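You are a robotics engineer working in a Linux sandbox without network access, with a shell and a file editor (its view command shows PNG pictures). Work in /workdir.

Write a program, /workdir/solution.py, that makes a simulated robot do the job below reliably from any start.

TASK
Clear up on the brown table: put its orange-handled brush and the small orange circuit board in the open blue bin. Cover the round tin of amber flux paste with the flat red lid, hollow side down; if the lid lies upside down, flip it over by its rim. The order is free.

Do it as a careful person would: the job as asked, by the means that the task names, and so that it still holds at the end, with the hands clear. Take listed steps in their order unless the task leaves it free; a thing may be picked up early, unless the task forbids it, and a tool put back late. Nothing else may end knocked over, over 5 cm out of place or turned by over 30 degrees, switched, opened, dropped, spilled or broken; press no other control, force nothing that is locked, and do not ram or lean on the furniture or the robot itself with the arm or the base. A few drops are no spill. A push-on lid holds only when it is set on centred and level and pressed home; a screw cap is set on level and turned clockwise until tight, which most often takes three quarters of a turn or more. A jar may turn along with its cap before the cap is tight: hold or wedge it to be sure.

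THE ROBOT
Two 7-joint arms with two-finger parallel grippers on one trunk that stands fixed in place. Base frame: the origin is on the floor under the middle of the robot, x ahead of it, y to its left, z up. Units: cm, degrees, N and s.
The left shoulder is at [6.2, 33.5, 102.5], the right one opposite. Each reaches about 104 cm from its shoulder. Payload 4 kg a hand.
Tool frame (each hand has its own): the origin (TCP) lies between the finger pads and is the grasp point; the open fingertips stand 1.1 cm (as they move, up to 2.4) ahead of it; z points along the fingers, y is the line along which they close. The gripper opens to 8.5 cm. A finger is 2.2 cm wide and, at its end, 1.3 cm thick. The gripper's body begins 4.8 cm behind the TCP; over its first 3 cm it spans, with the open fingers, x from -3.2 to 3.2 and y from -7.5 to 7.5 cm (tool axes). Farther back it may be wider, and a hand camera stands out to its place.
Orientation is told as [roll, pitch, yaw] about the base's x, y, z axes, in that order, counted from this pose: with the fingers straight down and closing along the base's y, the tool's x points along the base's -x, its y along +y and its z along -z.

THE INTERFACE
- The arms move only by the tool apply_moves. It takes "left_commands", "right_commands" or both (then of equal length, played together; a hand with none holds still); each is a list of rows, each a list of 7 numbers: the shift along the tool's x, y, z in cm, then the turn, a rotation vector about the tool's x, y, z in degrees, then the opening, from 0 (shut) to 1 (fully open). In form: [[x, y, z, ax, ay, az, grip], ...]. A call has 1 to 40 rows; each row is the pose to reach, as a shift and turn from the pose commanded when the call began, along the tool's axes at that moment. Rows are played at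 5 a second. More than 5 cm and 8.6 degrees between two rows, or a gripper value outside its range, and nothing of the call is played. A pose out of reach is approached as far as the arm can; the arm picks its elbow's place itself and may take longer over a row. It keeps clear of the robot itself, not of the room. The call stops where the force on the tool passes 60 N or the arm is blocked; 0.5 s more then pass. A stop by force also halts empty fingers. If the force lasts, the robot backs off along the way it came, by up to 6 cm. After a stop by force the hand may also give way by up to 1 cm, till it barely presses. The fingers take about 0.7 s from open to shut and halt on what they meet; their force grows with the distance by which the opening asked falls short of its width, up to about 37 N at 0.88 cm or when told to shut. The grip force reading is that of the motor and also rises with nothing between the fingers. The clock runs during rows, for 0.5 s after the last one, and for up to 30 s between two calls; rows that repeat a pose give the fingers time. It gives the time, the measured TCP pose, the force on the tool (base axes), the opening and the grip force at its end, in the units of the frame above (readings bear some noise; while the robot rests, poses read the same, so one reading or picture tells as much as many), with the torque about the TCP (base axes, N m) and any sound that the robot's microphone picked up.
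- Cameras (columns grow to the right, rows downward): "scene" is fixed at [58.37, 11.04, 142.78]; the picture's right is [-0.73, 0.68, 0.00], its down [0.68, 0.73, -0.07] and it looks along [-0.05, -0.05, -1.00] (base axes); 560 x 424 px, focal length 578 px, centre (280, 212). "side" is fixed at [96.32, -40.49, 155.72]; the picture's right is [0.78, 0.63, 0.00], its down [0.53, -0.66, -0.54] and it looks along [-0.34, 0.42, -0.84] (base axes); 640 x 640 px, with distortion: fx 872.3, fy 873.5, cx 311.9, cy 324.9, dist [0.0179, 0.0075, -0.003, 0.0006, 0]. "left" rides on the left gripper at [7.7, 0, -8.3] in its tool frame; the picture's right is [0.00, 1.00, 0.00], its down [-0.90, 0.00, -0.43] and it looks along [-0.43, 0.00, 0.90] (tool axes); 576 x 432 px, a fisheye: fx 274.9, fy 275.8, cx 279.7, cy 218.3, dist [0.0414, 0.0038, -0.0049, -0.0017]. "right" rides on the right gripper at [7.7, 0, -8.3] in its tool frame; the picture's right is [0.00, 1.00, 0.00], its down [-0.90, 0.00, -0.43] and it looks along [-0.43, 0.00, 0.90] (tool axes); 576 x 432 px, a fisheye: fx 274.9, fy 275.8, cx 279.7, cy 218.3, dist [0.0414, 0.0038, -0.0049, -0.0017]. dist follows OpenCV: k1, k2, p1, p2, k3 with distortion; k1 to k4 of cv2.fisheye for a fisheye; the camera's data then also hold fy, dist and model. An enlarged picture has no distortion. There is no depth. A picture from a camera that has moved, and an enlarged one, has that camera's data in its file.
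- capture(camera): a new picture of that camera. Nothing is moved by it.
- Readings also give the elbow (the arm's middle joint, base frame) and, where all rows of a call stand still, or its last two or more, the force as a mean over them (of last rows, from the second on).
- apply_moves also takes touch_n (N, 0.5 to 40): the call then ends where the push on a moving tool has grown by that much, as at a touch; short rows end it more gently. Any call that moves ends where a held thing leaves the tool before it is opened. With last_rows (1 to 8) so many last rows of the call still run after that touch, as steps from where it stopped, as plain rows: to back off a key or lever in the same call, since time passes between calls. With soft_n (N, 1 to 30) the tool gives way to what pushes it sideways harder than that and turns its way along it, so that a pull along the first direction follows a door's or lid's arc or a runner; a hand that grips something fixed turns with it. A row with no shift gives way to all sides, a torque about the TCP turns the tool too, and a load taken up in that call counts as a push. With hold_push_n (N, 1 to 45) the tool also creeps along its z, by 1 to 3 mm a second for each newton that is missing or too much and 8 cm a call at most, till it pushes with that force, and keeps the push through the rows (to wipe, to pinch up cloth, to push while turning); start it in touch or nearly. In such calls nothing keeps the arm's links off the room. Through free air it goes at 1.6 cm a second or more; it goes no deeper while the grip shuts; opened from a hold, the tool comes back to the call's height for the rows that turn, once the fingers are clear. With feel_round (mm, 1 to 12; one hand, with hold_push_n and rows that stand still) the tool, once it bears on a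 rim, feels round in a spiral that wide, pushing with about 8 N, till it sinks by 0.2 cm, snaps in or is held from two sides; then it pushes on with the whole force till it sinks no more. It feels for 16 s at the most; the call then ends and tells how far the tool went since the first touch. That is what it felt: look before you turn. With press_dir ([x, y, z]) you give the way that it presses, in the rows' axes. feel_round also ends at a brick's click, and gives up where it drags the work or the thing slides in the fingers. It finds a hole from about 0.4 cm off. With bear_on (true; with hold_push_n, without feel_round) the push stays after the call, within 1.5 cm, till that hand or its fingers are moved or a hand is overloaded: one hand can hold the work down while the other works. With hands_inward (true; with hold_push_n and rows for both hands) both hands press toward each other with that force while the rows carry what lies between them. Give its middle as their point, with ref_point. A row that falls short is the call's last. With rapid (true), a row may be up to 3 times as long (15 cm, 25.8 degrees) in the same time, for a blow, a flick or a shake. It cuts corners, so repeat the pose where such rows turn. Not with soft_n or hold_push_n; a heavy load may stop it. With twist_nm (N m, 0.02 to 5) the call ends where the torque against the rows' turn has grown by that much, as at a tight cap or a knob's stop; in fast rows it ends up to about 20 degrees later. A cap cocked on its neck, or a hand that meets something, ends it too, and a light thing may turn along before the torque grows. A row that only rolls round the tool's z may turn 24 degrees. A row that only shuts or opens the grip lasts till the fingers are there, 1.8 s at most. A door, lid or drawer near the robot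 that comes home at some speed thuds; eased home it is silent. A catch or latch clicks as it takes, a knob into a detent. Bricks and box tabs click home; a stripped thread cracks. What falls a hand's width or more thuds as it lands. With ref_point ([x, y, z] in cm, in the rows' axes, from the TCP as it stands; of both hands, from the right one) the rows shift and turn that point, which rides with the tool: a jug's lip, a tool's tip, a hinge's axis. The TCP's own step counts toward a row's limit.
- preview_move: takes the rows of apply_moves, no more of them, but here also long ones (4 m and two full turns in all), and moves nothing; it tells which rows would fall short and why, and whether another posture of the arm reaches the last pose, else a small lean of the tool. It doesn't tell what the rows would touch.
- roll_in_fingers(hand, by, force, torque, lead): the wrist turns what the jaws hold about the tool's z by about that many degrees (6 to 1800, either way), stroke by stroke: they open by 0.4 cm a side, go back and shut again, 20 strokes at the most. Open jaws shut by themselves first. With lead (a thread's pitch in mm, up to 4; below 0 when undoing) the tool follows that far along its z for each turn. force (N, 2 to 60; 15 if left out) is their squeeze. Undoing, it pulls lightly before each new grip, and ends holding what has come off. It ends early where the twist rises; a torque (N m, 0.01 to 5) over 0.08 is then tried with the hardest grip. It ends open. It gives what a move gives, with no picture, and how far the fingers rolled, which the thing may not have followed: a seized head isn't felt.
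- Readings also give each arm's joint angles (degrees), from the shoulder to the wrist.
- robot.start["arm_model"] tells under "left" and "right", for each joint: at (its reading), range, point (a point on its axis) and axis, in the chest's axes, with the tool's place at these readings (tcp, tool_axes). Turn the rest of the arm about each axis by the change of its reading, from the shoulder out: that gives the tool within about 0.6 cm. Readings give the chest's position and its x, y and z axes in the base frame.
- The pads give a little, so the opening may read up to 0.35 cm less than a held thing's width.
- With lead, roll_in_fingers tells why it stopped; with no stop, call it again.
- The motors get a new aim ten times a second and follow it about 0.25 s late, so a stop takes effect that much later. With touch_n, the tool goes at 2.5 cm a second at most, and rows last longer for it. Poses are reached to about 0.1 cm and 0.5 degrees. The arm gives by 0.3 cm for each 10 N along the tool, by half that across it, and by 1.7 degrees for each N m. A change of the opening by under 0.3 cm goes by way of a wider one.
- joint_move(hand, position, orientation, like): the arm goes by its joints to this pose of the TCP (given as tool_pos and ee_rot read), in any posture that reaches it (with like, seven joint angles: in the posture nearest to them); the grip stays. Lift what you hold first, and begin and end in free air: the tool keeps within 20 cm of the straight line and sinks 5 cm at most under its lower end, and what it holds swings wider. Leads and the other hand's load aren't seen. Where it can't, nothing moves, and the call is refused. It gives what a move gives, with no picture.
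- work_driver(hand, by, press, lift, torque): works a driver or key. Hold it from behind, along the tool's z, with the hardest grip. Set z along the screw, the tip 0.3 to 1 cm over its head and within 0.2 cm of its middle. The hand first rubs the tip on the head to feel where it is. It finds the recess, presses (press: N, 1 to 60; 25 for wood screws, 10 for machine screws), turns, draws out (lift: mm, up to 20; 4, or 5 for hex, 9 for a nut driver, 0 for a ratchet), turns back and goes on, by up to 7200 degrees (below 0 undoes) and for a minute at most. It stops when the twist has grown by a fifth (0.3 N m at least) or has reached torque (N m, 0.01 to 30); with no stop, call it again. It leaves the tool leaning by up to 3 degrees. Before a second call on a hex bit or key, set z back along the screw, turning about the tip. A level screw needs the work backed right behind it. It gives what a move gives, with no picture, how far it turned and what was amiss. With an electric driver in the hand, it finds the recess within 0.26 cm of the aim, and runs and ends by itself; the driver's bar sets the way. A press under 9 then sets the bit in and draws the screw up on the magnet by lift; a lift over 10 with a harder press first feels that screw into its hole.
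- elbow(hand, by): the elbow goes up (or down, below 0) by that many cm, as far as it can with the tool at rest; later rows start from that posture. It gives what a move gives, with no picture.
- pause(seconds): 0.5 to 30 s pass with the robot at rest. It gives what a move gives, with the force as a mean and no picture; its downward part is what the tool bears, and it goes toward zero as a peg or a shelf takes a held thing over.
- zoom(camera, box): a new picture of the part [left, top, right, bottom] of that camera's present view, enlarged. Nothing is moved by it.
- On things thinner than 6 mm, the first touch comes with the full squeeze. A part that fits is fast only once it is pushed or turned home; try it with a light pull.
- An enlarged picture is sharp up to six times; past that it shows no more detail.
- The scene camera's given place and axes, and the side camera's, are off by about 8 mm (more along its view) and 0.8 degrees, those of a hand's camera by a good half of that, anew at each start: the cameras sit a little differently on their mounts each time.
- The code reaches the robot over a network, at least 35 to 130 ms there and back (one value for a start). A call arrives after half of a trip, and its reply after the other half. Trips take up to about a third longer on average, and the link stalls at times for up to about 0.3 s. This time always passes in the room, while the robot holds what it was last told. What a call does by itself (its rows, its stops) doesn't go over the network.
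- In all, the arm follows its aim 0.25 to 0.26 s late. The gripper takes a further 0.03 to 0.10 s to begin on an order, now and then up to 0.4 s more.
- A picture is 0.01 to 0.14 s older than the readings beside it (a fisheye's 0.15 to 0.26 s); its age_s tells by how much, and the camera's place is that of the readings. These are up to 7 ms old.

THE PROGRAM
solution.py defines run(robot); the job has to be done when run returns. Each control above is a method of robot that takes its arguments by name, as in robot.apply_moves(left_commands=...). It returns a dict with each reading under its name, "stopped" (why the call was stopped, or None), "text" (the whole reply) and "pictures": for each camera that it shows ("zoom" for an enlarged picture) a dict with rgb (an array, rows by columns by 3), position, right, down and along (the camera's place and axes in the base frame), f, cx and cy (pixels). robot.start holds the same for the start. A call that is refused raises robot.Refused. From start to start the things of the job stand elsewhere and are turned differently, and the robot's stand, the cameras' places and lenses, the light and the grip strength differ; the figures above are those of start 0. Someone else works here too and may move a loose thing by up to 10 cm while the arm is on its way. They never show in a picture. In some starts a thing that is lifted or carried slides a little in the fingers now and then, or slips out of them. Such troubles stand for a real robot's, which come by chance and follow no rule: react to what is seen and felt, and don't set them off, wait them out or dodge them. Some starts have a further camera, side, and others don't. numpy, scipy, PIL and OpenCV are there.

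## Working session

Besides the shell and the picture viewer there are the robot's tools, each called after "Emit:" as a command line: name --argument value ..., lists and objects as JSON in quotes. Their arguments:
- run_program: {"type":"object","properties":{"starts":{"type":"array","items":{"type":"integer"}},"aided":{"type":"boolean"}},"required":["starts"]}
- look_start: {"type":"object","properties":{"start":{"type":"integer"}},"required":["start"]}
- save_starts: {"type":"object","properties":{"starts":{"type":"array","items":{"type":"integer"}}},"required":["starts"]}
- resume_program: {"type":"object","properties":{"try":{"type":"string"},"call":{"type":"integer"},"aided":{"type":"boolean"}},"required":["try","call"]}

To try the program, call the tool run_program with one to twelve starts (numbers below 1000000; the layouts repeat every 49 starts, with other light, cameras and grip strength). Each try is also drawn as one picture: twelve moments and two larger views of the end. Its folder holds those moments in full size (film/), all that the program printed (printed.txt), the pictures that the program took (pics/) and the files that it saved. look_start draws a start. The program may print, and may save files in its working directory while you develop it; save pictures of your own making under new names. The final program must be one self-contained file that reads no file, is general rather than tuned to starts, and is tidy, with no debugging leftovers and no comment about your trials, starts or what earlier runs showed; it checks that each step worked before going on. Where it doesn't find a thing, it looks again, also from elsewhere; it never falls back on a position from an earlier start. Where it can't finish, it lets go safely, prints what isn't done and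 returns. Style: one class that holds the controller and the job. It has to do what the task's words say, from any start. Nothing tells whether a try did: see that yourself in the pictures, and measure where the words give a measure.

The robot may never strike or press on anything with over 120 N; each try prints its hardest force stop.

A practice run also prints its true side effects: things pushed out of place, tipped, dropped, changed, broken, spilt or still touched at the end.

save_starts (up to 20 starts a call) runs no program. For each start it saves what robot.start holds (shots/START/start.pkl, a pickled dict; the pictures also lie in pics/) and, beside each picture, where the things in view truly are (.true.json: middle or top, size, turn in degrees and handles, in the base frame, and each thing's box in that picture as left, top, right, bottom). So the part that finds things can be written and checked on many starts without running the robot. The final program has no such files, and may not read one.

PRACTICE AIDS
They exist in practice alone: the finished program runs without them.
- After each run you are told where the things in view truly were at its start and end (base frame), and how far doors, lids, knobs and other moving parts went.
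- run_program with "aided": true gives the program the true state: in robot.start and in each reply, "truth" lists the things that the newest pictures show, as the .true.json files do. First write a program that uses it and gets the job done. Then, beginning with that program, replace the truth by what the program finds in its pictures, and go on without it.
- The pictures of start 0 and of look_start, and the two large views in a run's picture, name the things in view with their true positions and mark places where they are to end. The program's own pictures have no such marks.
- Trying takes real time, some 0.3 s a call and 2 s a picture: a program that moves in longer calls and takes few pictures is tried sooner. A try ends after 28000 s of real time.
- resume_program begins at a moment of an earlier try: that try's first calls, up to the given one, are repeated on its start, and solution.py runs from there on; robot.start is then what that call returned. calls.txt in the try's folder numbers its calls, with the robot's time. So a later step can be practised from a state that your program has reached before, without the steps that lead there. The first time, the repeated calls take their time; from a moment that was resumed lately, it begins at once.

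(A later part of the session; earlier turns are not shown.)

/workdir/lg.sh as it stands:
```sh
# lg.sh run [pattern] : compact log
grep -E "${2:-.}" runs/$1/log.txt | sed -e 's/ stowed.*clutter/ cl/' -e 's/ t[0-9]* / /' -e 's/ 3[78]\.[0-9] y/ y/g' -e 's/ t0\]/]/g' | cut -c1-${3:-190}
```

```bash
cd /workdir && cat src/a_head.py src/b_geom.py src/a_things.py src/e_plan.py
```

```text
"""Put the brush and the circuit board in the blue bin and cover the flux tin with the red lid.

Units are cm, degrees, N and s. A pose is a 4 x 4 matrix; unless said otherwise it is in the base frame.
"""
import itertools

import cv2
import numpy as np
from scipy import ndimage
from scipy.optimize import least_squares
from scipy.spatial import cKDTree
from scipy.spatial.transform import Rotation

HANDS = ("left", "right")
OTHER = {"left": "right", "right": "left"}
SIDE = {"left": 1, "right": -1}
X, Y, Z = np.eye(3)

# The robot.
FINGERS_DOWN = np.diag([-1.0, 1.0, -1.0])
FULL_OPENING = 8.5
CAMERA_PLACE = np.array([7.7, 0.0, -8.3])
CAMERA_AXES = np.array([[0.0, -0.9026, -0.4305], [1.0, 0.0, 0.0], [0.0, -0.4305, 0.9026]])
WRIST_BEHIND_TCP = 30.95
UPPER_ARM, FOREARM = 42.1, 31.4

# Where a low table in front of the robot is first looked for.
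WORKPLACE = np.array([59.0, 4.0, 38.0])

CLEARANCE = 2.5             # hands and loads pass so high over the bin
APPROACH = 2.5              # the last stretch toward a grasp runs along the fingers
LOOKING_DISTANCE = 12.0     # a hand looks at a held lid from so far back
RELEASE_GAP = 0.9           # the fingers open so much wider than a flat thing to let it go
GOOD_MATCH = 0.54           # a flat thing is taken as found from this match with its shape on
MOST_STEPS = 24




# ---------------------------------------------------------------- geometry

def unit(v):
    v = np.asarray(v, float)
    return v / np.linalg.norm(v, axis=-1, keepdims=True)


def turn(axis, degrees):
    return Rotation.from_rotvec(unit(axis) * np.radians(degrees)).as_matrix()


def pose(position=(0, 0, 0), axes=np.eye(3)):
    result = np.eye(4)
    result[:3, :3], result[:3, 3] = axes, position
    return result


def flat_pose(x, y, z, yaw):
    return pose((x, y, z), turn(Z, yaw))


def many_poses(positions, order, angles):
    """A stack of poses from positions and from angles about the axes in that order, each turning the next along."""
    result = np.tile(np.eye(4), (len(angles), 1, 1))
    result[:, :3, :3], result[:, :3, 3] = Rotation.from_euler(order, angles, degrees=True).as_matrix(), positions
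    return result


def small_pose(values):
    """The pose for a shift and a rotation vector in degrees."""
    return pose(values[:3], Rotation.from_rotvec(values[3:6], degrees=True).as_matrix())


def axes_from(z, y):
    """Axes with this z and with their y as near to the given one as can be."""
    z = unit(z)
    y = unit(y - z * np.dot(y, z))
    return np.column_stack([np.cross(y, z), y, z])


def shifted(frame, offset):
    """The pose, or each of a stack of poses, shifted in the base frame."""
    result = np.array(frame)
    result[..., :3, 3] += offset
    return result


def backed(tool, distance):
    return shifted(tool, -distance * tool[..., :3, 2])


def carry(frame, points):
    """Points given in the frame (or in each of a stack of frames), in the base frame."""
    return points @ np.swapaxes(frame[..., :3, :3], -1, -2) + frame[..., None, :3, 3]


def within(frame, points):
    return (points - frame[:3, 3]) @ frame[:3, :3]


def angle_between(a, b):
    return np.degrees(np.arccos(np.clip(((a[..., :3, :3] * b[..., :3, :3]).sum((-1, -2)) - 1) / 2, -1, 1)))


def distance_between(a, b):
    return np.linalg.norm(a[:3, 3] - b[:3, 3])


def between(a, b, step, turn_step):
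    """Poses along the straight way from a (left out) to b."""
    count = max(1, int(np.ceil(max(distance_between(a, b) / step, angle_between(a, b) / turn_step))))
    twist = Rotation.from_matrix(a[:3, :3].T @ b[:3, :3]).as_rotvec()
    return [pose(a[:3, 3] + (b[:3, 3] - a[:3, 3]) * u, a[:3, :3] @ Rotation.from_rotvec(twist * u).as_matrix())
            for u in np.arange(1, count + 1) / count]


def pose_from_reading(position, angles):
    return pose(position, Rotation.from_euler("xyz", angles, degrees=True).as_matrix() @ FINGERS_DOWN)


def reading_angles(tool):
    return Rotation.from_matrix(tool[:3, :3] @ FINGERS_DOWN).as_euler("xyz", degrees=True).tolist()


def tip_reach(opening):
    """How far the fingertips stand ahead of the TCP: they swing on links and advance as they shut."""
    return np.sqrt(5.75 ** 2 - (opening / 2 - 0.58) ** 2) - 3.35


def looking_pose(target, eye, yaw):
    """The tool pose that puts the hand's camera at eye and sees the target clear of the fingers."""
    axes = axes_from(target - eye, turn(Z, yaw) @ Y) @ turn(Y, 8)
    return pose(eye - axes @ CAMERA_PLACE, axes)


# ---------------------------------------------------------------- arm kinematics

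POSTURE_SEEDS = np.array([[a, 80, c, 80, e, f, g] for a, c, e, f, g in itertools.product(
    (-30, 30), (-50, 0, 50), (-100, 0, 100), (-50, 50), (-90, 90))], float)


def read_arm(start, hand):
    model = start["arm_model"][hand]
    arm = {key: np.array(model[key], float) for key in ("at", "range", "point", "tcp")}
    arm["axis"] = unit(model["axis"])
    arm["tool"] = Rotation.from_matrix(np.transpose(model["tool_axes"])).as_matrix()
    arm["chest"] = np.array(start["chest position"], float)
    arm["shoulder"] = arm["chest"] + [*arm["point"][0, :2], arm["point"][1, 2]]
    return arm


def arm_frames(arm, joints):
    """For each row of joint angles: the TCP, the tool's axes, and a point and the axis of each joint."""
    axes, origin = np.tile(np.eye(3), (len(joints), 1, 1)), np.tile(arm["chest"], (len(joints), 1))
    points, directions = [], []
    for j in range(7):
        points.append(axes @ arm["point"][j] + origin)
        directions.append(axes @ arm["axis"][j])
        change = np.outer(joints[:, j] - arm["at"][j], arm["axis"][j])
        axes = axes @ Rotation.from_rotvec(change, degrees=True).as_matrix()
        origin = points[-1] - axes @ arm["point"][j]
    return axes @ arm["tcp"] + origin, axes @ arm["tool"], np.stack(points, 1), np.stack(directions, 1)


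def solve_joints(arm, seeds, tool, rounds=36):
    """Damped least squares from each seed, easing away from the joints' ends: angles, and which arrived."""
    joints = np.array(seeds, float)
    low, high = arm["range"].T
    for left in range(rounds, -1, -1):
        tcp, axes, points, directions = arm_frames(arm, joints)
        error = np.hstack([(tool[:3, 3] - tcp) / 30,
                           Rotation.from_matrix(tool[:3, :3] @ axes.transpose(0, 2, 1)).as_rotvec()])
        if not left:
            return joints, np.linalg.norm(error, axis=1) < 0.01
        jacobian = np.concatenate([np.cross(directions, tcp[:, None] - points) / 30, directions], 2)
        inverse = jacobian @ np.linalg.inv(jacobian.transpose(0, 2, 1) @ jacobian + 2e-3 * np.eye(6))
        ease = -0.05 * (left > 6) * ((2 * joints - low - high) / (high - low)) ** 5 * (np.arange(7) != 3)
        step = np.degrees((inverse @ (error - (ease[:, None] @ jacobian)[:, 0])[..., None])[..., 0] + ease)
        joints += step * np.minimum(1, 25 / np.abs(step).max(1, keepdims=True).clip(1e-9))
        joints[:, ::2] = (joints[:, ::2] + 180) % 360 - 180
        joints[:, 1::2] = np.clip(joints[:, 1::2], low[1::2], high[1::2])


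def postures(arm, tools, now):
    """Postures at the first tool pose from which the others can be followed, the most comfortable first."""
    low, high = arm["range"].T
    first, good = solve_joints(arm, np.vstack([POSTURE_SEEDS, now]), tools[0])
    first = joints = first[good]
    cost = np.abs(first - now).sum(1) / 60
    for i, tool in enumerate(tools):
        if i and len(first):
            earlier = joints
            joints, good = solve_joints(arm, earlier, tool, rounds=10)
            cost = cost + np.where(good & (np.abs(joints - earlier).max(1) < 100), 0, np.inf)
        if not len(first):
            return []
        room = np.minimum(joints - low, high - joints) + 35 * (np.arange(7) == 3)
        elbow = arm_frames(arm, joints)[2][:, 3]
        cost = cost + np.where(room.min(1) > 4, 0, np.inf) + (
            (np.maximum(0, 45 - room) ** 2).sum(1) / 80 + np.maximum(0, 20 - np.abs(joints[:, 5])) / 4
            - elbow[:, 2] / 5 + np.maximum(0, 25 - elbow[:, 0]) + np.maximum(0, 22 - np.abs(elbow[:, 1])) / 2
        ) / len(tools)
    chosen = []
    for i in np.argsort(cost):
        if np.isfinite(cost[i]) and all(np.abs(first[i] - q).max() > 30 for q in chosen):
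            chosen.append(first[i])
    return chosen[:4]


def reach_room(arm, tools):
    """Roughly how many cm each tool pose lies inside the arm's reach (below 0: outside)."""
    along = tools[..., :3, 2]
    wrist = tools[..., :3, 3] - WRIST_BEHIND_TCP * along
    span = wrist - arm["shoulder"]
    length = np.linalg.norm(span, axis=-1)
    bent = np.clip(length, 30, UPPER_ARM + FOREARM)
    at_shoulder = np.degrees(np.arccos((UPPER_ARM ** 2 + bent ** 2 - FOREARM ** 2) / (2 * UPPER_ARM * bent)))
    at_wrist = np.degrees(np.arccos((FOREARM ** 2 + bent ** 2 - UPPER_ARM ** 2) / (2 * FOREARM * bent)))
    droop = np.degrees(np.arccos(span[..., 2] / length)) - at_shoulder
    kink = np.degrees(np.arccos(np.clip((along * span).sum(-1) / length, -1, 1)))
    kink = np.minimum(kink + 0.3 * at_wrist, np.maximum(kink - 0.2 * at_wrist, 108))
    off_trunk = np.hypot(wrist[..., 0], np.maximum(np.abs(wrist[..., 1]) - 15, 0)) - 25
    return np.min([72.6 - length, length - 34, (120 - droop) / 2, (110 - kink) / 2, off_trunk], axis=0)
# ---------------------------------------------------------------- shapes

def combined(*axes):
    return np.array(list(itertools.product(*axes)), float)


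def balls(radius, xs, ys, zs):
    return combined(xs, ys, zs, [radius])


def as_balls(points, radius=0.0):
    return np.column_stack([points, np.full(len(points), radius)])


def placed(frame, parts):
    """Balls given in the frame (or in each of a stack of frames), in the base frame."""
    middles = carry(frame, parts[:, :3])
    return np.concatenate([middles, np.broadcast_to(parts[:, 3:], (*middles.shape[:-1], 1))], -1)


def rounded_outline(half_x, half_y, radius, z):
    angles = np.radians(np.linspace(0, 90, 7))
    corner = np.column_stack([half_x - radius + radius * np.cos(angles), half_y - radius + radius * np.sin(angles),
                              np.full(len(angles), z)])
    return np.vstack([corner * [*signs, 1] for signs in combined((1, -1), (1, -1))])


def finger_balls(opening):
    """Balls (x, y, z, radius) that make up the ends of the fingers, in the tool frame."""
    tip, half, sides = tip_reach(opening), opening / 2, np.array([[-1], [1]])
    return np.vstack([balls(0.4, (-0.7, 0.7), (sides * (half + np.array([0.4, 0.9]))).flat, (tip - 0.4,)),
                      balls(0.65, (-0.5, 0.5), sides[:, 0] * (half + 0.65), tip - np.array([1.2, 2.1, 3.0]))])


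def hand_balls(opening):
    """Balls that make up the fingers, their knuckles, the gripper's body, its camera and the wrist."""
    knuckle = np.array([opening / 2 + 2.5, tip_reach(opening) - 5.2])
    links = [(*knuckle, 1.0), (*(knuckle - (1.4, -0.8)), 1.1), (*(knuckle + (1.3, -7.8)) / 2, 1.6)]
    return np.vstack([
        finger_balls(opening),
        [(x, side * y, z, radius) for y, z, radius in links for side in (-1, 1) for x in (-0.55, 0.55)],
        balls(3.8, (0,), (0,), (-8.6, -11.5)),
        balls(4.6, (0,), (0,), np.arange(-15, -36, -4.0)),
        balls(2.0, (-3.8, 5.5, 8.4), (-1, 1), (-9.8,)),
        balls(2.4, (5.8,), (-2.6, 0, 2.6), (-15.2,))])


def arm_balls(tool, opening, elbow):
    """Balls on all of an arm that may hide something from a camera, in the base frame."""
    links = np.vstack([balls(1.0, (0,), (-6.7, 6.7), np.arange(-9, -3.5)), balls(1.0, (0,), (-5, 5), (-8.6,))])
    forearm = np.linspace(backed(tool, WRIST_BEHIND_TCP)[:3, 3], elbow, 8)
    return np.vstack([placed(tool, np.vstack([hand_balls(opening), links])), as_balls(forearm, 5.5)])


# The lid's frame lies in the middle of its body: x along it, z out of its top. Its top has a raised ring round a
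# sunk panel; its hollow side has a thin skirt, and at each end a tab on which it stands.
LID_HALF = np.array([8.5, 4.9, 0.85])
RING_WIDTH, TOP_PANEL, HOLLOW_PANEL, TAB_END = 1.25, 0.48, 0.18, -1.85
LID_SHAPE = np.vstack([rounded_outline(8.52, 4.9, 2.95, -0.82), rounded_outline(8.52, 4.9, 2.95, 0.55),
                       rounded_outline(8.1, 4.48, 2.53, 0.85), combined((-8.55, 8.55), (-2.35, 2.35), (-1.78, 0.3))])
LID_UNDERSIDE = np.vstack([rounded_outline(8.4, 4.8, 2.85, -0.82),
                           combined(np.arange(-5.5, 5.6, 0.5), (-4.8, 4.8), (-0.82,)),
                           combined((-8.5, 8.5), np.linspace(-2.3, 2.3, 9), (TAB_END, -0.82)),
                           combined(np.arange(-7, 7.1, 0.5), np.arange(-3.5, 3.6, 0.5), (HOLLOW_PANEL,))])

# The bin's frame lies in the middle of its foot, with the low wall toward -y. Boxes are (middle, half size).
BIN_SHAPE = np.vstack([combined((-7.37, 7.37), (-11.62, 11.62), (12.3,)), combined((-6.9, 6.9), (-10.9, 10.9), (0,))])
BIN_HEIGHT, BIN_FLOOR = 12.5, 0.4
BIN_BOXES = np.array([[(side * 7.15, 0, 6.25), (0.35, 11.75, 6.25)] for side in (-1, 1)]
                     + [[(side * 6.8, -11.4, 6.25), (0.7, 0.35, 6.25)] for side in (-1, 1)]
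                     + [[(0, 11.3, 6.25), (7.5, 0.45, 6.25)], [(0, 10.7, 11), (7.5, 0.9, 0.9)],
                        [(0, -11.2, 3.4), (7.5, 0.55, 3.4)], [(0, 0, 0), (7, 11, BIN_FLOOR)]])
BIN_EDGES = np.array([(-7.3, -11.5, 12.4), (-7.3, 11.5, 12.4), (7.3, 11.5, 12.4), (7.3, -11.5, 12.4),
                      (6.5, -11.2, 12.4), (6.5, -11.2, 6.6), (-6.5, -11.2, 6.6), (-6.5, -11.2, 12.4)])

# Flat things have their frame on the table under their middle, x along them (the brush: toward its bristles).
TABLE_HALF = 20.85
HALF_SIZE = {"board": (5.1, 3.15, 0.7), "brush": (7.85, 1.7, 0.55), "tin": (3.0, 3.0, 0.8)}
FLAT_BOXES = {"board": [(0, 0, HALF_SIZE["board"])], "brush": [(-3.5, 0, (4.35, 1, 0.55)), (4.35, 0, (3.5, 1.7, 0.55))],
              "tin": [(0, yaw, (3, 1.25, 0.8)) for yaw in (0, 45, 90, 135)]}       # x of the middle, yaw, half size
FACE_HEIGHT = {"board": 0.3, "brush": 0.8, "tin": 1.5}
HANDLE_PROFILE = ((-7.85, -7.6, -7.0, -5.0, -1.0, 0.4, 1.6, 2.6), (0.1, 0.6, 0.95, 0.9, 0.6, 0.75, 1.6, 1.65))


def body_balls(name):
    """Balls along the edge of a thing, in its own frame."""
    if name == "lid":
        rim = np.vstack([rounded_outline(7.7, 4.1, 2.1, 0)[::2], combined(np.arange(-4.2, 5, 1.4), (-4.1, 4.1), (0,))])
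        return np.vstack([as_balls(rim, 0.85),
                          balls(0.3, (-8.5, 8.5), np.linspace(-2.3, 2.3, 7), (TAB_END + 0.3, -0.5))])
    x, y, z = HALF_SIZE[name]
    return balls(z, np.linspace(z - x, x - z, 9), (z - y, 0, y - z), (z,))


def flat_boxes(things):
    """Boxes (pose, half size) round flat things in these poses."""
    return [(place @ flat_pose(x, 0, half[2], yaw), np.array(half))
            for name, place in things.items() for x, yaw, half in FLAT_BOXES[name]]


def face_of(name, points):
    """Which points in its own frame lie on the orange face of a flat thing."""
    x, y = points[..., 0], points[..., 1]
    if name == "tin":
        return np.hypot(x, y) < 2.8
    if name == "board":
        return (np.abs(x) < HALF_SIZE[name][0]) & (np.abs(y) < HALF_SIZE[name][1])
    return np.abs(y) < np.interp(x, *HANDLE_PROFILE, left=0, right=0)


# ---------------------------------------------------------------- grasps and clearances

def lid_box(place):
    return place @ pose(-0.5 * Z), LID_HALF + [0.2, 0, 0.5]


def lowest(parts):
    return (parts[..., 2] - parts[..., 3]).min(-1)


def gap_to_boxes(parts, boxes):
    """For each set of balls, how far it stays from the nearest of the boxes (pose, half size)."""
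    middles, gaps = parts[..., :3].reshape(-1, 3).T.copy(), np.full(parts[..., 0].size, 99.0)
    for place, half in boxes:
        outside = np.abs(place[:3, :3].T @ (middles - place[:3, 3:])) - np.reshape(half, (3, 1))
        gaps = np.minimum(gaps, np.sqrt((np.maximum(outside, 0) ** 2).sum(0)) + np.minimum(outside.max(0), 0))
    return (gaps.reshape(parts.shape[:-1]) - parts[..., 3]).min(-1)


def gap_to_balls(parts, others):
    distance = np.linalg.norm(parts[..., :, None, :3] - others[:, :3], axis=-1)
    return (distance - parts[..., :, None, 3] - others[:, 3]).min((-1, -2), initial=99)


def shortfall(value, wanted, least):
    """A cost: 0 where the value is as large as wanted, 1 at the least that will do, endless below."""
    return np.where(value < least, np.inf, np.maximum(0, wanted - value) / (wanted - least))


def rim_grasp(edge, normal, top, pitch, lean, flip):
    """A pinch on the lid's rim at the edge point: on the ring from its top side, else on the skirt in its hollow.

    The tool stands at pitch to the lid's plane and leans along the rim. The inner fingertip lands on the panel
    ("open") and slides out to the rim while the fingers close ("shut").
    """
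    face, sin, cos = 1 if top else -1, np.sin(np.radians(pitch)), np.cos(np.radians(pitch))
    along = turn(normal, lean) @ (-face * sin * Z - cos * normal)
    axes = axes_from(along, normal * flip)
    at_tab = abs(normal[0]) > 0.9
    thickness = (RING_WIDTH + (LID_HALF[2] - TOP_PANEL) * cos / sin if top else 0.28) + 0.2 * at_tab
    width, opening = (thickness / sin, 2.9) if top else (thickness, 2.0)
    level = (TOP_PANEL if top else HOLLOW_PANEL) + face * (1.1 * abs(np.sin(np.radians(lean))) + 1.15 * max(0, -cos))

    def tool(inset, gap):
        return pose(edge - inset * normal + level * Z + axes[:, 1] * flip * gap / 2 - along * tip_reach(gap), axes)

    if top:
        cost = abs(pitch - 76) / 9 + 1.5 * at_tab + 0.2 * abs(edge[0]) * (not at_tab)
    else:
        cost = abs(pitch - 90) / 6 + abs(lean) / 14 * (1 - 0.5 * at_tab) + 2 * abs(normal[0] * normal[1])
    return {"open": tool(thickness + (0.6 if top else 0.85), opening), "shut": tool(thickness, width),
            "opening": opening, "width": width, "squeeze": 0, "press": -0.08, "top": top, "cost": cost,
            "spot": edge - 2 * normal}


def flat_grasp(x, width, opening, squeeze, lean, flip, cost):
    """A grasp across a flat thing, x along it, with the fingertips just off the table and leaning along it."""
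    axes = turn(Y, lean) @ turn(Z, 90 - 90 * flip) @ FINGERS_DOWN
    tips = x * X + 1.1 * abs(np.sin(np.radians(lean))) * Z
    return {"open": pose(tips - axes[:, 2] * tip_reach(opening), axes),
            "shut": pose(tips - axes[:, 2] * tip_reach(width), axes),
            "opening": opening, "width": width, "squeeze": squeeze, "press": 0.18, "top": True,
            "cost": cost + abs(lean) / 14}


def all_grasps():
    """The board's thin edge is held by the corners of leaning fingertips, lightly: else they ride up over it."""
    sides = [(np.array([x, side * 4.9, 0]), side * Y) for side in (1, -1) for x in (-4.2, -2.1, 0, 2.1, 4.2)]
    ends = [(side * 8.7 * X, side * X) for side in (1, -1)]
    corners = [(np.array([5.55 * a, 1.95 * b, 0]) + 2.95 * normal, normal)
               for a, b in combined((1, -1), (1, -1)) for normal in [unit([0.55 * a, b, 0])]]
    leans, flips = (-12, 12, -19, 19, -27, 27, -35, 35), (1, -1)
    return {
        "lid": [rim_grasp(*rim, True, pitch, 0, flip) for rim in sides + ends for pitch in (86, 76, 69, 62)
                for flip in flips]
        + [rim_grasp(*rim, False, pitch, lean, flip) for rim in sides + ends + corners for pitch in (90, 80, 97, 104)
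           for lean in (0, -13, 13, -26, 26) for flip in flips],
        "board": [flat_grasp(x, 6.3, opening, 5.85, lean, flip, 0.5 * abs(x) + 2 * (8 - opening))
                  for x in (0, -1.5, 1.5, -3, 3) for opening in (8, 7.2) for lean in leans for flip in flips],
        "brush": [flat_grasp(x, width, width + 1.5, 0, lean, flip, 0.4 * abs(x + 1))
                  for x, width in ((3.6, 3.3), (-1, 1.6), (-2.5, 1.7), (-4.5, 1.8), (-6, 1.9))
                  for lean in (0, *leans) for flip in flips]}
```

```bash
cd /workdir && cat src/c_vision.py src/d_fit.py; cat dev/hook.py
```

```text
# ---------------------------------------------------------------- cameras

def project(view, points):
    seen = within(view["camera"], points)
    return view["centre"] + view["f"] * seen[..., :2] / np.maximum(seen[..., 2:], 0.5)


def meeting_points(eyes, ways):
    """For pairs of rays (2, n, 3): the midpoint of their nearest approach, and the angle by which they miss."""
    normal = np.cross(ways[0], ways[1])
    gap, size = eyes[1] - eyes[0], (normal ** 2).sum(-1) + 1e-9
    depths = np.array([(np.cross(gap, way) * normal).sum(-1) / size for way in ways[::-1]])
    miss = (gap * normal).sum(-1) / np.sqrt(size) / np.abs(depths).mean(0)
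    return (eyes + depths[..., None] * ways).mean(0), np.where(depths.min(0) > 5, miss, 1.0)


def calibrate(views):
    """How each hand's camera sits on its mount, from features seen twice, and where those features are."""
    sift = cv2.SIFT_create(contrastThreshold=0.02)
    features = [sift.detectAndCompute(cv2.cvtColor(view["rgb"], cv2.COLOR_RGB2GRAY), None) for view in views]
    pairs, sights = [], []
    for pair in itertools.combinations(range(len(views)), 2):
        (points_a, looks_a), (points_b, looks_b) = (features[i] for i in pair)
        for best, second in cv2.BFMatcher().knnMatch(looks_a, looks_b, 2):
            if best.distance < 0.75 * second.distance:
                pairs.append(pair)
                sights.append([[*(points[k].pt - views[i]["centre"] - 0.25) / views[i]["f"], 1] for i, points, k in zip(
                    pair, (points_a, points_b), (best.queryIdx, best.trainIdx))])
    pairs, sights = np.array(pairs).T, unit(np.swapaxes(sights, 0, 1))

    def mounts(values):
        return {hand: small_pose(part) for hand, part in zip(HANDS, values.reshape(2, 6))}

    def meet(values, used):
        cameras = np.array([view["nominal"] @ mounts(values)[view["hand"]] for view in views])[pairs[:, used]]
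        return meeting_points(cameras[..., :3, 3], (cameras[..., :3, :3] @ sights[:, used, :, None])[..., 0])

    values, every = np.zeros(12), slice(None)
    for gate in (0.05, 0.015, 0.005):
        used = np.abs(meet(values, every)[1]) < gate
        values = least_squares(lambda v: np.append(meet(v, used)[1] * 4 / gate, v * 3), values, loss="cauchy").x
    points, miss = meet(values, every)
    return mounts(values), points[np.abs(miss) < 0.003]


# ---------------------------------------------------------------- finding things in pictures

def colour_masks(rgb):
    """Where the picture is red (the lid), blue (the bin) and orange to amber (board, handle, paste)."""
    r, g, b = np.moveaxis(cv2.GaussianBlur(rgb.astype(np.float32), (0, 0), 0.5), 2, 0)
    yellowness = (g - b) / np.maximum(r - b, 1)
    tests = {"red": (r - g, (r - np.maximum(g, b) > 0.2 * r + 8) & (yellowness < 0.17)),
             "blue": (b - r, (b - r > 0.22 * b + 6) & (b - g > 0.15 * b)),
             "orange": (r - b, (r - b > 0.33 * r + 10) & (yellowness > 0.25) & (yellowness < 0.85))}
    masks = {}
    for name, (strength, passed) in tests.items():
        passed &= strength > 0.42 * cv2.dilate(strength * passed, np.ones((3, 3)))
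        masks[name] = cv2.morphologyEx(passed.astype(np.uint8), cv2.MORPH_OPEN, np.ones((3, 3)))
    return masks


def hidden_by(view, parts):
    """Where these balls, taken a little larger, hide the picture."""
    rows, columns = view["rgb"].shape[:2]
    pixels = combined(np.arange(1.5, rows, 4), np.arange(1.5, columns, 4))[:, ::-1]
    rays = unit(np.column_stack([pixels - view["centre"], np.full(len(pixels), view["f"])]))
    middles = within(view["camera"], parts[:, :3])
    sines = (parts[:, 3] + 0.3) / np.linalg.norm(middles, axis=1)
    hit = (rays @ unit(middles[sines < 0.65]).T > np.sqrt(1 - sines[sines < 0.65] ** 2)).any(1)
    return cv2.resize(hit.reshape(-1, len(np.arange(1.5, columns, 4))).astype(np.uint8), (columns, rows))


def with_masks(view):
    """Adds the colour masks to the view, and "clear": where neither the picture's border nor the robot is near."""
    hidden = hidden_by(view, view["robot"])
    clear = np.pad(1 - grown(hidden, 3)[4:-4, 4:-4], 4)
    return dict(view, clear=clear, **{name: mask & ~hidden for name, mask in colour_masks(view["rgb"]).items()})


def sample(image, pixels, order=0):
    """The image's values at the pixels, 0 beyond its border."""
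    return ndimage.map_coordinates(image, [pixels[..., 1], pixels[..., 0]], order=order)


def grown(mask, pixels):
    size = 2 * int(pixels) + 1
    return cv2.dilate(mask.astype(np.uint8), cv2.getStructuringElement(cv2.MORPH_ELLIPSE, (size, size)))


def silhouette(view, points, margin=0.0):
    """Where the hull of the points, or what lies within the margin of it, shows in the picture."""
    points = (points[:, None] + margin * unit(combined(*[(-1, 0.01, 1)] * 3))).reshape(-1, 3)
    corners = cv2.convexHull(project(view, points).clip(-5000, 5000).astype(np.int32))
    return cv2.fillConvexPoly(np.zeros_like(view["clear"]), corners, 1)


def coloured_spots(views, colour, table):
    """Points over the table that have the colour in as many views as any."""
    reach = np.arange(-TABLE_HALF - 4, TABLE_HALF + 4, 1.5)
    points = table + combined(reach, reach, np.arange(0.7, 18, 1.5))
    votes = sum(sample(grown(view[colour], 3), project(view, points)).astype(int) for view in views)
    return points[votes >= max(2, np.sort(votes)[-15])]


def tangent_planes(view, colour, spots, clear, margin):
    """Planes through the camera that touch the coloured patches at the spots all round, within the margin of them.

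    Each is a normal, an offset, and whether the patch ends in the clear there or may go on behind something.
    Where the patch runs on past the margin, the plane is one that no shape can touch.
    """
    region = silhouette(view, spots, margin)
    labels = cv2.connectedComponents(view[colour] & region)[1]
    mask = np.isin(labels, sample(labels, project(view, spots))) & (labels > 0)
    if mask.sum() < 80:
        return np.zeros((0, 5))
    hull = cv2.convexHull(cv2.findNonZero(mask.astype(np.uint8)))[:, 0].astype(float)
    sides = np.roll(hull, -1, 0) - hull
    long = sides[np.linalg.norm(sides, axis=1) > 0.08 * np.linalg.norm(sides, axis=1).sum()]
    angles = np.concatenate([np.radians(np.arange(0, 360, 9)), np.repeat(np.arctan2(-long[:, 0], long[:, 1]), 2)])
    ways = np.column_stack([np.cos(angles), np.sin(angles)])
    touching = hull[(ways @ hull.T).argmax(1)]
    reach = ((touching - view["centre"]) * ways).sum(1) + 0.1
    normals = unit(np.column_stack([ways, -reach / view["f"]])) @ view["camera"][:3, :3].T
    planes = np.column_stack([normals, normals @ view["camera"][:3, 3], sample(clear, touching)])
    planes[sample(grown(1 - region, 2), touching) > 0, :4] = 0, 0, 0, -1
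    return planes


def outline_misfit(planes, shape, poses):
    """From 0 to about 1: how badly the shape, in each pose, touches the planes."""
    beyond = (carry(poses, shape) @ planes[:, :3].T).max(1) - planes[:, 3]
    counted = np.where(beyond > 0, planes[:, 4], 1 + planes[:, 4]) * beyond ** 2 / (beyond ** 2 + 0.2 ** 2)
    return counted.sum(1) / max(planes[:, 4].sum(), 1)


def fit_outline(planes, shape, seeds, upright=False, widest=2.0):
    """Move each seed pose till the shape touches the planes. It may pass a plane where it is hidden from view.

    Gives the poses, the best first, and their misfits.
    """
    normals, offsets, free = planes[:, :3], planes[:, 3], planes[:, 4]
    poses, moving = np.array(seeds), np.array([1, 1, 0, 0, 0, 1]) if upright else np.ones(6)
    for scale in np.geomspace(widest, 0.12, 26):
        arms = shape @ poses[:, :3, :3].transpose(0, 2, 1)
        arms = np.take_along_axis(arms, (normals @ arms.transpose(0, 2, 1)).argmax(2)[..., None], 1)
        beyond = ((arms + poses[:, None, :3, 3]) * normals).sum(2) - offsets
        weights = np.where(beyond > 0, free / (1 + (beyond / scale) ** 2) ** 1.5, 1 / (1 + (beyond / scale / 2) ** 2))
        slopes = np.concatenate([np.broadcast_to(normals, arms.shape), np.cross(arms, normals) / 6], 2) * moving
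        weighted = (slopes * weights[..., None]).transpose(0, 2, 1)
        steps = -np.linalg.solve(weighted @ slopes + 0.3 * np.eye(6), weighted @ beyond[..., None])[..., 0]
        poses[:, :3, 3] += steps[:, :3]
        poses[:, :3, :3] = Rotation.from_rotvec(steps[:, 3:] / 6).as_matrix() @ poses[:, :3, :3]
    misfits = outline_misfit(planes, shape, poses)
    order = np.argsort(misfits)
    return poses[order], misfits[order]


def bin_planes(views, spots):
    return np.vstack([tangent_planes(view, "blue", spots, view["clear"] & ~grown(view["red"], 4), 22) for view in views])


def find_bin(views, table):
    """The bin's pose, or None. Its low wall is at the end through which more is seen that is not blue."""
    spots = coloured_spots(views, "blue", table)
    if not len(spots):
        return None
    seeds = [flat_pose(*spots.mean(0)[:2], table[2], yaw) for yaw in range(0, 180, 20)]
    poses, misfits = fit_outline(bin_planes(views, spots), BIN_SHAPE, seeds, upright=True)

    def openness(place):
        gap = carry(place, combined(np.arange(-5, 5.5), (-11.4,), np.arange(8, 11.8, 0.6)))
        return sum(sample(view["clear"] & ~grown(view["blue"] | view["red"], 1) & (view["rgb"].max(2) > 70),
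                          project(view, gap)).sum() for view in views)

    return max(poses[0], poses[0] @ flat_pose(0, 0, 0, 180), key=openness) if misfits[0] < 0.8 else None


def lid_planes(views, spots, bin_place, margin):
    planes = []
    for view in views:
        edges = project(view, carry(bin_place, BIN_EDGES)).clip(-5000, 5000).astype(np.int32)
        thickness = int(0.8 * view["f"] / distance_between(view["camera"], bin_place)) + 2
        clear = cv2.polylines(view["clear"].copy(), [edges], True, 0, thickness)
        planes.append(tangent_planes(view, "red", spots, clear, margin))
    return np.vstack(planes)


def ring_vote(views, lid):
    """From -1 to 1: whether the shading of the raised ring shows on the face that this pose makes the top."""
    votes, insets = [], np.arange(1.2, 2.7, 0.1)
    for view in views:
        facing = unit(within(lid, view["camera"][:3, 3]))[2]
        shading, usable, ripples = np.log(view["rgb"][..., :2].sum(2) + 10.0), view["red"] & view["clear"], []
        for normal, half in ((X, 2.2), (-X, 2.2), (Y, 5), (-Y, 5)):
            strip = (normal * (np.abs(normal) @ LID_HALF - insets)[:, None, None] + 0.6 * np.sign(facing) * Z
                     + np.cross(Z, normal) * np.linspace(-half, half, 15)[:, None])
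            pixels = project(view, carry(lid, strip))
            whole = sample(usable, pixels).all(0)
            if whole.sum() > 5:
                profile = np.median(sample(shading, pixels, order=1)[:, whole], axis=1)
                ripples.append(np.std(profile - np.polyval(np.polyfit(insets, profile, 1), insets)))
        if abs(facing) > 0.6 and len(ripples) > 2:
            votes.append(np.sign(facing) * np.clip(np.log(np.sort(ripples)[:2].mean() / 0.015 + 1e-6) * 2, -1, 1))
    return sum(votes) / max(len(votes), 2)


def refit_lid(views, lid, bin_place, margins):
    """Fit the lid's pose to its outline within ever narrower margins. Gives the pose and its misfit."""
    nudges = np.array([pose(shift * Z, turn(X, roll)) for shift in (-0.7, 0, 0.7) for roll in (-8, 0, 8)])
    for margin in margins:
        planes = lid_planes(views, carry(lid, body_balls("lid")[:, :3]), bin_place, margin + 0.85)
        if planes[:, 4].sum() < 20:
            return lid, np.inf
        poses, misfits = fit_outline(planes, LID_SHAPE, lid @ nudges, widest=margin / 3 + 0.2)
        lid = poses[0]
    return lid, misfits[0]


def track_lid(views, guess, bin_place):
    """The lid's pose if it is near the guess, else None."""
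    fits = [refit_lid(views, guess, bin_place, (4, 1.8, 0.7)[first:]) for first in range(3)]
    lid, misfit = min(fits, key=lambda fit: fit[1])
    return lid if misfit < 0.5 and distance_between(lid, guess) < 6 and angle_between(lid, guess) < 45 else None


def find_lid(views, table, bin_place):
    """The pose of the lid at rest, or None."""
    spots = coloured_spots(views, "red", table)
    if not len(spots):
        return None
    seeds = [pose(spots.mean(0), Rotation.from_euler("xyz", angles, degrees=True).as_matrix())
             for angles in combined(range(0, 360, 60), (-50, 0, 50), range(0, 180, 45))]
    rough = fit_outline(lid_planes(views, spots, bin_place, 9), LID_SHAPE, seeds)[0][0]
    either_way_up = [refit_lid(views, guess, bin_place, (1.2,)) for guess in (rough, rough @ pose(-0.5 * Z, turn(X, 180)))]
    lid, misfit = min(either_way_up, key=lambda fit: fit[1] - 0.12 * ring_vote(views, fit[0]))
    return lid if misfit < 0.7 and carry(lid, LID_SHAPE)[:, 2].min() > table[2] - 0.8 else None


# ---------------------------------------------------------------- maps of the table top

def map_points(middle, reach, cell):
    """A level grid about the middle, indexed by x and y."""
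    steps = cell * np.arange(-round(reach / cell), round(reach / cell) + 1)
    return middle + np.stack(np.meshgrid(steps, steps, [0], indexing="ij"), -1)[:, :, 0]


def seen_from(view, points, *images):
    pixels = project(view, points).astype(np.float32)
    return [cv2.remap(image.astype(np.float32), pixels, None, cv2.INTER_LINEAR) for image in images]


def best_match(evidence, template, points):
    match = cv2.filter2D(evidence.astype(np.float32), -1, template.astype(np.float32), borderType=cv2.BORDER_CONSTANT)
    return match.max(), points[np.unravel_index(match.argmax(), match.shape)]


def find_table(views, features):
    """The middle of the table top: the level that bears most features, and on it a dark square amid pale floor."""
    heights = features[np.all(np.abs(features - WORKPLACE) < (30, 30, 20), axis=1), 2]
    if len(heights) < 40:
        return None
    level = max(heights, key=lambda z: (np.abs(heights - z) < 0.3).sum())
    points = map_points([*WORKPLACE[:2], np.median(heights[np.abs(heights - level) < 0.5])], 45, 0.25)
    grey, seen = np.sum([seen_from(view, points, view["rgb"].min(2) * free, free) for view in views
                         for free in [view["clear"] & ~view["blue"] & ~view["red"]]], axis=0)
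    grey = grey / np.maximum(seen, 0.01)
    beyond = np.abs(map_points(np.zeros(3), TABLE_HALF + 2, 0.25)).max(2) - TABLE_HALF
    return best_match((grey - np.median(grey[seen > 0])) * (seen > 0), np.sign(beyond) * (beyond > -2), points)[1]


def off_table(table, points):
    return np.abs(points - table)[..., :2].max(-1) - TABLE_HALF


def table_views(views, bin_place):
    """The views, clear only where they show the table top rather than a hand, the lid or the bin."""
    return [dict(view, clear=view["clear"] & ~grown(view["red"], 2)
                 & ~silhouette(view, carry(bin_place, BIN_SHAPE * 1.02))) for view in views]


def bin_views(views, bin_place):
    """The views, clear only where they look in through the top of the bin."""
    mouth = carry(bin_place, combined((-6.8, 6.8), (-11, 9.8), (BIN_HEIGHT,)))
    return [dict(view, clear=view["clear"] & ~grown(view["red"], 2) & silhouette(view, mouth)) for view in views]


def orange_evidence(views, points):
    """At each point: 1 where the views show orange, -1 where they don't, 0 where it is hidden.

    Sharp views count more.
    """
    orange, seen = np.zeros((2, *points.shape[:2]))
    for view in views:
        sight = view["camera"][:3, 3] - points
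        weight = (view["f"] * sight[..., 2] / (sight ** 2).sum(-1) / 4.5) ** 2
        orange, seen = (orange, seen) + weight * seen_from(view, points, view["orange"] & view["clear"], view["clear"])
    return np.minimum(2.5 * orange - seen, seen) / np.maximum(seen, 1)


def shows_orange(name, views, place):
    """From -1 to 1: how orange the views are where the face of a flat thing in this pose would be."""
    points = map_points(FACE_HEIGHT[name] * Z, 8, 0.2)
    return orange_evidence(views, carry(place, points))[face_of(name, points * 1.3)].mean()


def find_flat(name, views, surface, taken, near=None):
    """The best pose for a flat thing on the level surface with this middle, and its match (up to 1).

    It lies apart from the things taken and, if a pose is given, near that.
    """
    span = {"tin": 1, "board": 180, "brush": 360}[name]
    stages = [(TABLE_HALF + 5, 0.3, range(0, span, 8)), (10, 0.1, sorted(range(-5, 6), key=abs)[:span])]
    middle, yaw = (surface, 0) if near is None else (near[:3, 3], np.degrees(np.arctan2(near[1, 0], near[0, 0])))
    for reach, cell, turns in stages[near is not None:]:
        points = map_points([*middle[:2], surface[2] + FACE_HEIGHT[name]], reach, cell)
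        evidence = orange_evidence(views, points)
        if name == "board":     # pale and dark parts stand on it
            evidence = ndimage.grey_closing(evidence, size=round(0.9 / cell))
        evidence = np.where(off_table(surface, points) > 0, np.minimum(evidence, 0), evidence)
        for other, place in taken.items():
            evidence[grown(face_of(other, within(place, points)), 0.4 / cell) > 0] = -0.3
        matches = []
        for change in turns:
            face = face_of(name, map_points(np.zeros(3), 9, cell) @ turn(Z, yaw + change))
            rim = grown(face, 0.95 / cell) > grown(face, 0.15 / cell)
            matches.append((*best_match(evidence, (face / face.sum() - rim / rim.sum()) / 2, points), yaw + change))
        score, middle, yaw = max(matches, key=lambda match: match[0])
    return flat_pose(*middle[:2], surface[2], yaw), score


def find_clutter(views, table, things):
    """Points on the table, apart from the things, where something is yellow or far darker or paler than around."""
    points = map_points(table + 0.3 * Z, TABLE_HALF - 0.8, 0.1)
    corners = [carry(place, combined(*[(-1, 1)] * 3) * half) for place, half in flat_boxes(things)]
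    odd, seen = np.zeros((2, *points.shape[:2]))
    for view in views:
        covered = np.max([view["clear"] ^ 1, *[silhouette(view, box, 0.25) for box in corners]], axis=0)
        rgb, covered = seen_from(view, points, view["rgb"], covered)
        grey, free = cv2.GaussianBlur(rgb.mean(2), (0, 0), 0.6), covered < 0.01
        contrast = np.log((grey + 6) / (cv2.medianBlur(grey.astype(np.uint8), 21) + 6.0)) * free
        contrast -= contrast.sum(0) / np.maximum(free.sum(0), 60)       # the joints between the table's planks
        yellow = rgb[..., 1] - rgb[..., 2] > 0.25 * rgb[..., 1] + 10
        odd += free * np.clip(contrast ** 2, 0.3 * yellow, 0.5)
        seen += free
    return points[::3, ::3][cv2.blur(odd / np.maximum(seen, 1.5), (6, 6))[::3, ::3] > 0.06]




# ---- dev hook
import pickle as _pk, traceback as _tb, time as _tm
np.set_printoptions(precision=2, suppress=True, linewidth=200)
_N = {"lid": "lid", "bin": "parts bin", "board": "audio board", "brush": "flat brush", "tin": "tin of flux paste"}
def _d(P):
    if P is None: return "None"
    return "[%.1f %.1f %.1f y%.0f t%.0f]" % (*P[:3, 3], np.degrees(np.arctan2(P[1, 0], P[0, 0])), np.degrees(np.arccos(np.clip(P[2, 2], -1, 1))))
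_log = open('log.txt', 'w')
_print = print
def print(*a, **k):
    _print(*a, [l.strip().split(', in ')[-1] for l in _tb.format_exc().split('\n') if 'File' in l][1:] if str(a[0]).startswith('Trying') else '', file=_log, flush=True)
    if str(a[0]).startswith(('Trying', 'Not done', 'The job')): _print(str(a[0])[:20], *[str(x)[:60] for x in a[1:]])
class _Spy:
    def __init__(self, robot): self._r = robot; self.truth = {}; self.n = 0; self.why = []; self.t = 0; self.note(robot.start)
    def note(self, r):
        for t in r.get("truth") or []: self.truth[t["name"]] = t
        self.t = r.get("t", self.t)
    def __getattr__(self, k):
        v = getattr(self._r, k)
        if k in ("start", "Refused") or not callable(v): return v
        def f(**kw):
            self.n += 1
            try: r = v(**kw)
            except self._r.Refused as e:
                self.why.append(k + " " + str(e)[:60]); raise
            self.note(r)
            if k == "preview_move" and "fall short" in r["text"]: self.why.append(r["text"][:260])
            if r.get("stopped") and not (kw.get("touch_n") == 2): print("   #%d stop: %s" % (self.n, r["stopped"][:90]))
            if r.get("sound") or "sound" in r["text"] and "no sound" not in r["text"]:
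                print("   #%d snd:" % self.n, [l for l in r["text"].split("\n") if "sound" in l][:1])
            return r
        return f
class Dev(TableJob):
    k = 0
    def log(self, *a): print("#%d t%.0f" % (self.robot.n, self.robot.t), *a, flush=True)
    def err(self, n, P):
        t = self.robot.truth.get(_N[n])
        if t is None or P is None: return ""
        e = P[:3, 3] - t["centre"]
        return "(e%.2f,%.2f" % (e[0], e[1]) + (",%.2f t%.0f" % (e[2], t["tilt"]) if n == "lid" else "") + ")"
    last = {}
    def state(self):
        o = []
        for n, P in [("bin", self.bin), ("lid", self.lid), *self.things.items()]:
            if P is None: continue
            q = self.last.get(n); e = self.err(n, P); t = self.robot.truth.get(_N[n])
            big = t is not None and np.abs(P[:3, 3] - t["centre"])[:2].max() > 0.35
            if q is None or distance_between(q, P) > 0.5 or big: o.append("%s%s%s" % (n, _d(P), e)); self.last[n] = P
            else: o.append(n[:2])
        return " ".join(o)
    def pictures(self, *w):
        v = super().pictures(*w); Dev.k += 1
        for x in v: x["hands"] = {h: (self.tool(h), self.width(h)) for h in HANDS}
        _pk.dump(dict(views=[{k: x[k] for k in x if k not in ("red", "blue", "orange", "clear")} for x in v], truth=dict(self.robot.truth), n=self.robot.n,
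                      state={k: getattr(self, k) for k in ("table", "bin", "lid", "things", "load", "stowed", "mount", "clutter", "covered_tin")}), open("v%02d.pkl" % Dev.k, "wb"))
        return v
    def survey(self):
        super().survey(); self.log("survey v%d" % Dev.k, self.state(), "stowed", list(self.stowed), "clutter", len(self.clutter))
    def glance(self, *a, **k):
        v = super().glance(*a, **k); self.log("glance v%d" % Dev.k, self.state()); return v
    def fetch(self, name, plans):
        self.log("fetch", name, ["%.1f %s %s" % (p[0], p[1][0], "T" if p[2]["top"] else "H") for p in plans[:3]])
        super().fetch(name, plans)
    def pinch(self, hand, place, grasp, firm=True):
        self.log("pinch", hand, "tool", _d(place @ grasp["open"]), "in thing", grasp["shut"][:3, 3], grasp["shut"][:3, 2], "" if firm else "LOOSE")
        r = super().pinch(hand, place, grasp, firm); self.log("  felt", r[:3, 3] - place[:3, 3], "w %.2f" % self.width(hand)); return r
    def measure_load(self):
        old = self.load["place"]; r = super().measure_load(); P = self.tool(self.load["hand"]) @ self.load["place"]
        self.log("load v%d %s moved %.2f cm %.1f deg" % (Dev.k, r, distance_between(old, self.load["place"]), angle_between(old, self.load["place"])), _d(P), self.err("lid", P), "w %.2f" % self.width(self.load["hand"])); return r
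    def lower(self, place, leeway):
        self.log("lower", self.load["name"], _d(place), "tool", _d(place @ np.linalg.inv(self.load["place"])))
        super().lower(place, leeway)
    def travel(self, hand, goal, then=()):
        self.robot.why = []; r = super().travel(hand, goal, then)
        if not r: self.log("  no travel", hand, _d(goal), [round(float(reach_room(self.arm[hand], x)), 1) for x in (goal, *then)], sorted(set(self.robot.why)))
        return r
    def must_move(self, hand, *w, **k):
        try: super().must_move(hand, *w, **k)
        except RuntimeError:
            self.log("  short %.1f cm %.1f deg" % (distance_between(w[-1], self.tool(hand)), angle_between(w[-1], self.tool(hand))), self.joints(hand), [l[:200] for l in self.reading["text"].split("\n") if "short" in l or "reach" in l]); raise
    def feel_toward(self, hand, goal):
        r = super().feel_toward(hand, goal); self.log("  feel", r, "short", self.tool(hand)[:3, 3] - goal[:3, 3]); return r
    def hand_over(self):
        self.log("hand_over"); super().hand_over()
def run(robot):
    t0 = _tm.process_time(); j = Dev(_Spy(robot)); j.work(); j.log("end cpu %.0f" % (_tm.process_time() - t0))
```

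```bash
cd /workdir && sh lg.sh 025_start45 . 220 | head -70; cat runs/025_start45/calls.txt | sed -n 1,5p
```

```text
#21 survey v3 bin[69.4 13.2 y-172](e0.01,0.23) lid[53.7 17.3 39.8 y92 t171](e-0.06,0.21,-0.02 t173) board[55.0 -7.3 y-179](e-0.05,0.20) brush[49.1 -2.1 y17](e0.05,0.20) cl 231 
#21 fetch brush ['5.2 l T', '5.6 l T', '5.7 l T'] 
#31 glance v4 bi li bo br 
#32 pinch left tool [46.0 -3.2 40.6 y17 t161] in thing [-3.28  0.    2.62] [ 0.33  0.   -0.95]  
#34   feel True short [-0.1   0.01  0.43] 
#36   felt [ 0.08  0.02 -0.23] w 1.70 
#43 glance v5 bi li bo 
#43 lower brush [70.4 13.4 39.8 y-67 t10] tool [69.2 15.8 43.1 y-67 t171] 
#46   feel False short [ 0.06 -0.04  0.15] 
#58 survey v7 bi li bo cl 196 
#58 fetch board ['10.3 l T', '10.6 l T', '10.6 l T'] 
#64 glance v8 bi li bo 
#65 pinch left tool [57.7 -7.4 39.5 y1 t168] in thing [-2.63  0.    1.98] [-0.21  0.   -0.98]  
#67   feel True short [-0.04 -0.02  0.47] 
   #68 stop: stopped in row 5 (left hand): the held thing left the tool; the commanded pose is now the  
#69   felt [ 0.04  0.   -0.21] w 6.30 
   #71 stop: stopped in row 9 (left hand): the held thing left the tool; the commanded pose is now the  
#71   short 5.9 cm 0.2 deg [ 39.1  87.   -5.9  56.8  28.9  29.4 -64.4] [] 
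Trying again: the board has left the fingers ['fetch', 'fetch', 'lift_out', 'must_move', 'must_move', 'move', 'play', 'lose_load']
#82 survey v10 bi li bo cl 173 
#82 fetch board ['11.3 l T', '11.4 l T', '11.6 l T'] 
#90 glance v11 bi li bo 
#91 pinch left tool [55.9 -7.2 39.6 y1 t161] in thing [-0.92  0.    2.05] [-0.33  0.   -0.95]  
#93   feel True short [-0.17 -0.05  0.46] 
#95   felt [ 0.06  0.   -0.18] w 6.31 
   #97 stop: stopped in row 10 (left hand): the held thing left the tool; the commanded pose is now the 
#97   short 4.7 cm 0.3 deg [  32.    87.1  -26.8   68.1   82.6   36.3 -104.6] [] 
Trying again: the board has left the fingers ['fetch', 'fetch', 'lift_out', 'must_move', 'must_move', 'move', 'play', 'lose_load']
#108 survey v13 bi li bo cl 201 
#108 fetch board ['11.2 l T', '11.7 l T', '12.0 l T'] 
#116 glance v14 bi li bo 
#117 pinch left tool [54.4 -7.1 39.6 y-1 t161] in thing [0.58 0.   2.05] [-0.33  0.   -0.95]  
#119   feel True short [-0.17  0.13  0.49] 
#121   felt [ 0.05 -0.   -0.15] w 6.27 
   #123 stop: stopped in row 9 (left hand): the held thing left the tool; the commanded pose is now the  
#123   short 5.4 cm 0.4 deg [  32.4   87.2  -26.5   70.7   86.6   35.5 -108.4] [] 
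Trying again: the board has left the fingers ['fetch', 'fetch', 'lift_out', 'must_move', 'must_move', 'move', 'play', 'lose_load']
#134 survey v16 bi li bo cl 196 
#134 fetch board ['11.1 l T', '11.4 l T', '11.7 l T'] 
#142 glance v17 bi li bo 
#143 pinch left tool [57.7 -7.1 39.5 y-1 t168] in thing [-2.63  0.    1.98] [-0.21  0.   -0.98]  
#145   feel True short [-0.26  0.05  0.46] 
#147   felt [ 0.04 -0.   -0.18] w 6.29 
#154 glance v18 bi li 
#154 lower board [69.3 13.1 39.2 y144 t10] tool [71.1 11.7 41.8 y-36 t158] 
#157   feel True short [-0.02  0.06  0.3 ] 
#170 survey v20 bi li cl 205 
#170 fetch lid ['3.1 l H', '3.2 l H', '3.4 l H'] 
#176 glance v21 bi li 
#177 pinch left tool [48.4 21.2 40.6 y-87 t168] in thing [-4.2   4.76 -2.2 ] [ 0. -0.  1.]  
#179   feel True short [-0.19  0.1   0.88] 
#181   felt [-0.09  0.03  0.48] w 0.30 
   #183 stop: stopped in row 1 (left hand): the held thing left the tool; the commanded pose is now the  
#183   short 13.5 cm 0.3 deg [ -1.5  91.4 -20.3  99.6 143.5  27.3 -54.3] [] 
Trying again: the lid has left the fingers ['fetch', 'fetch', 'lift_out', 'must_move', 'must_move', 'move', 'play', 'lose_load']
#193 survey v23 bi li cl 186 
#193 fetch lid ['3.3 l H', '3.5 l H', '3.5 l H'] 
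#200 glance v24 bi li 
#201 pinch left tool [48.7 14.9 41.1 y94 t167] in thing [-2.1  -4.76 -2.2 ] [0. 0. 1.]  
#203   feel True short [-0.26  0.05  1.02] 
#205   felt [-0.14  0.04  0.61] w 0.28 
#210 load v25 True moved 0.29 cm 0.7 deg [53.7 17.4 55.3 y94 t166] (e0.16,0.11,0.06 t167) w 0.28 
#213 glance v26 bi tin[55.7 10.8 y0](e0.05,0.20) 
#213 hand_over 
#222 load v27 True moved 0.08 cm 1.5 deg [54.1 -4.1 59.1 y-179 t89] (e0.17,0.23,-0.08 t89) w 0.28 
#223 pinch right tool [50.3 -6.0 63.3 y-179 t117] in thing [ 2.1  -5.3   2.21] [ 0.    0.47 -0.88]  
#225   feel True short [-0.04 -0.56  0.27] 
#227   felt [-0.03 -0.18  0.09] w 1.42 
#235 load v28 True moved 0.50 cm 9.0 deg [54.1 -4.8 59.2 y-177 t80] (e0.05,0.04,0.01 t80) w 1.29 
#241 load v29 True moved 0.14 cm 2.1 deg [55.5 10.8 55.0 y-79 t2] (e-0.05,0.11,0.01 t1) w 1.29 
1 0.3 s preview_move
2 2.4 s apply_moves
3 2.5 s preview_move
4 4.3 s apply_moves
5 5.4 s pause
```

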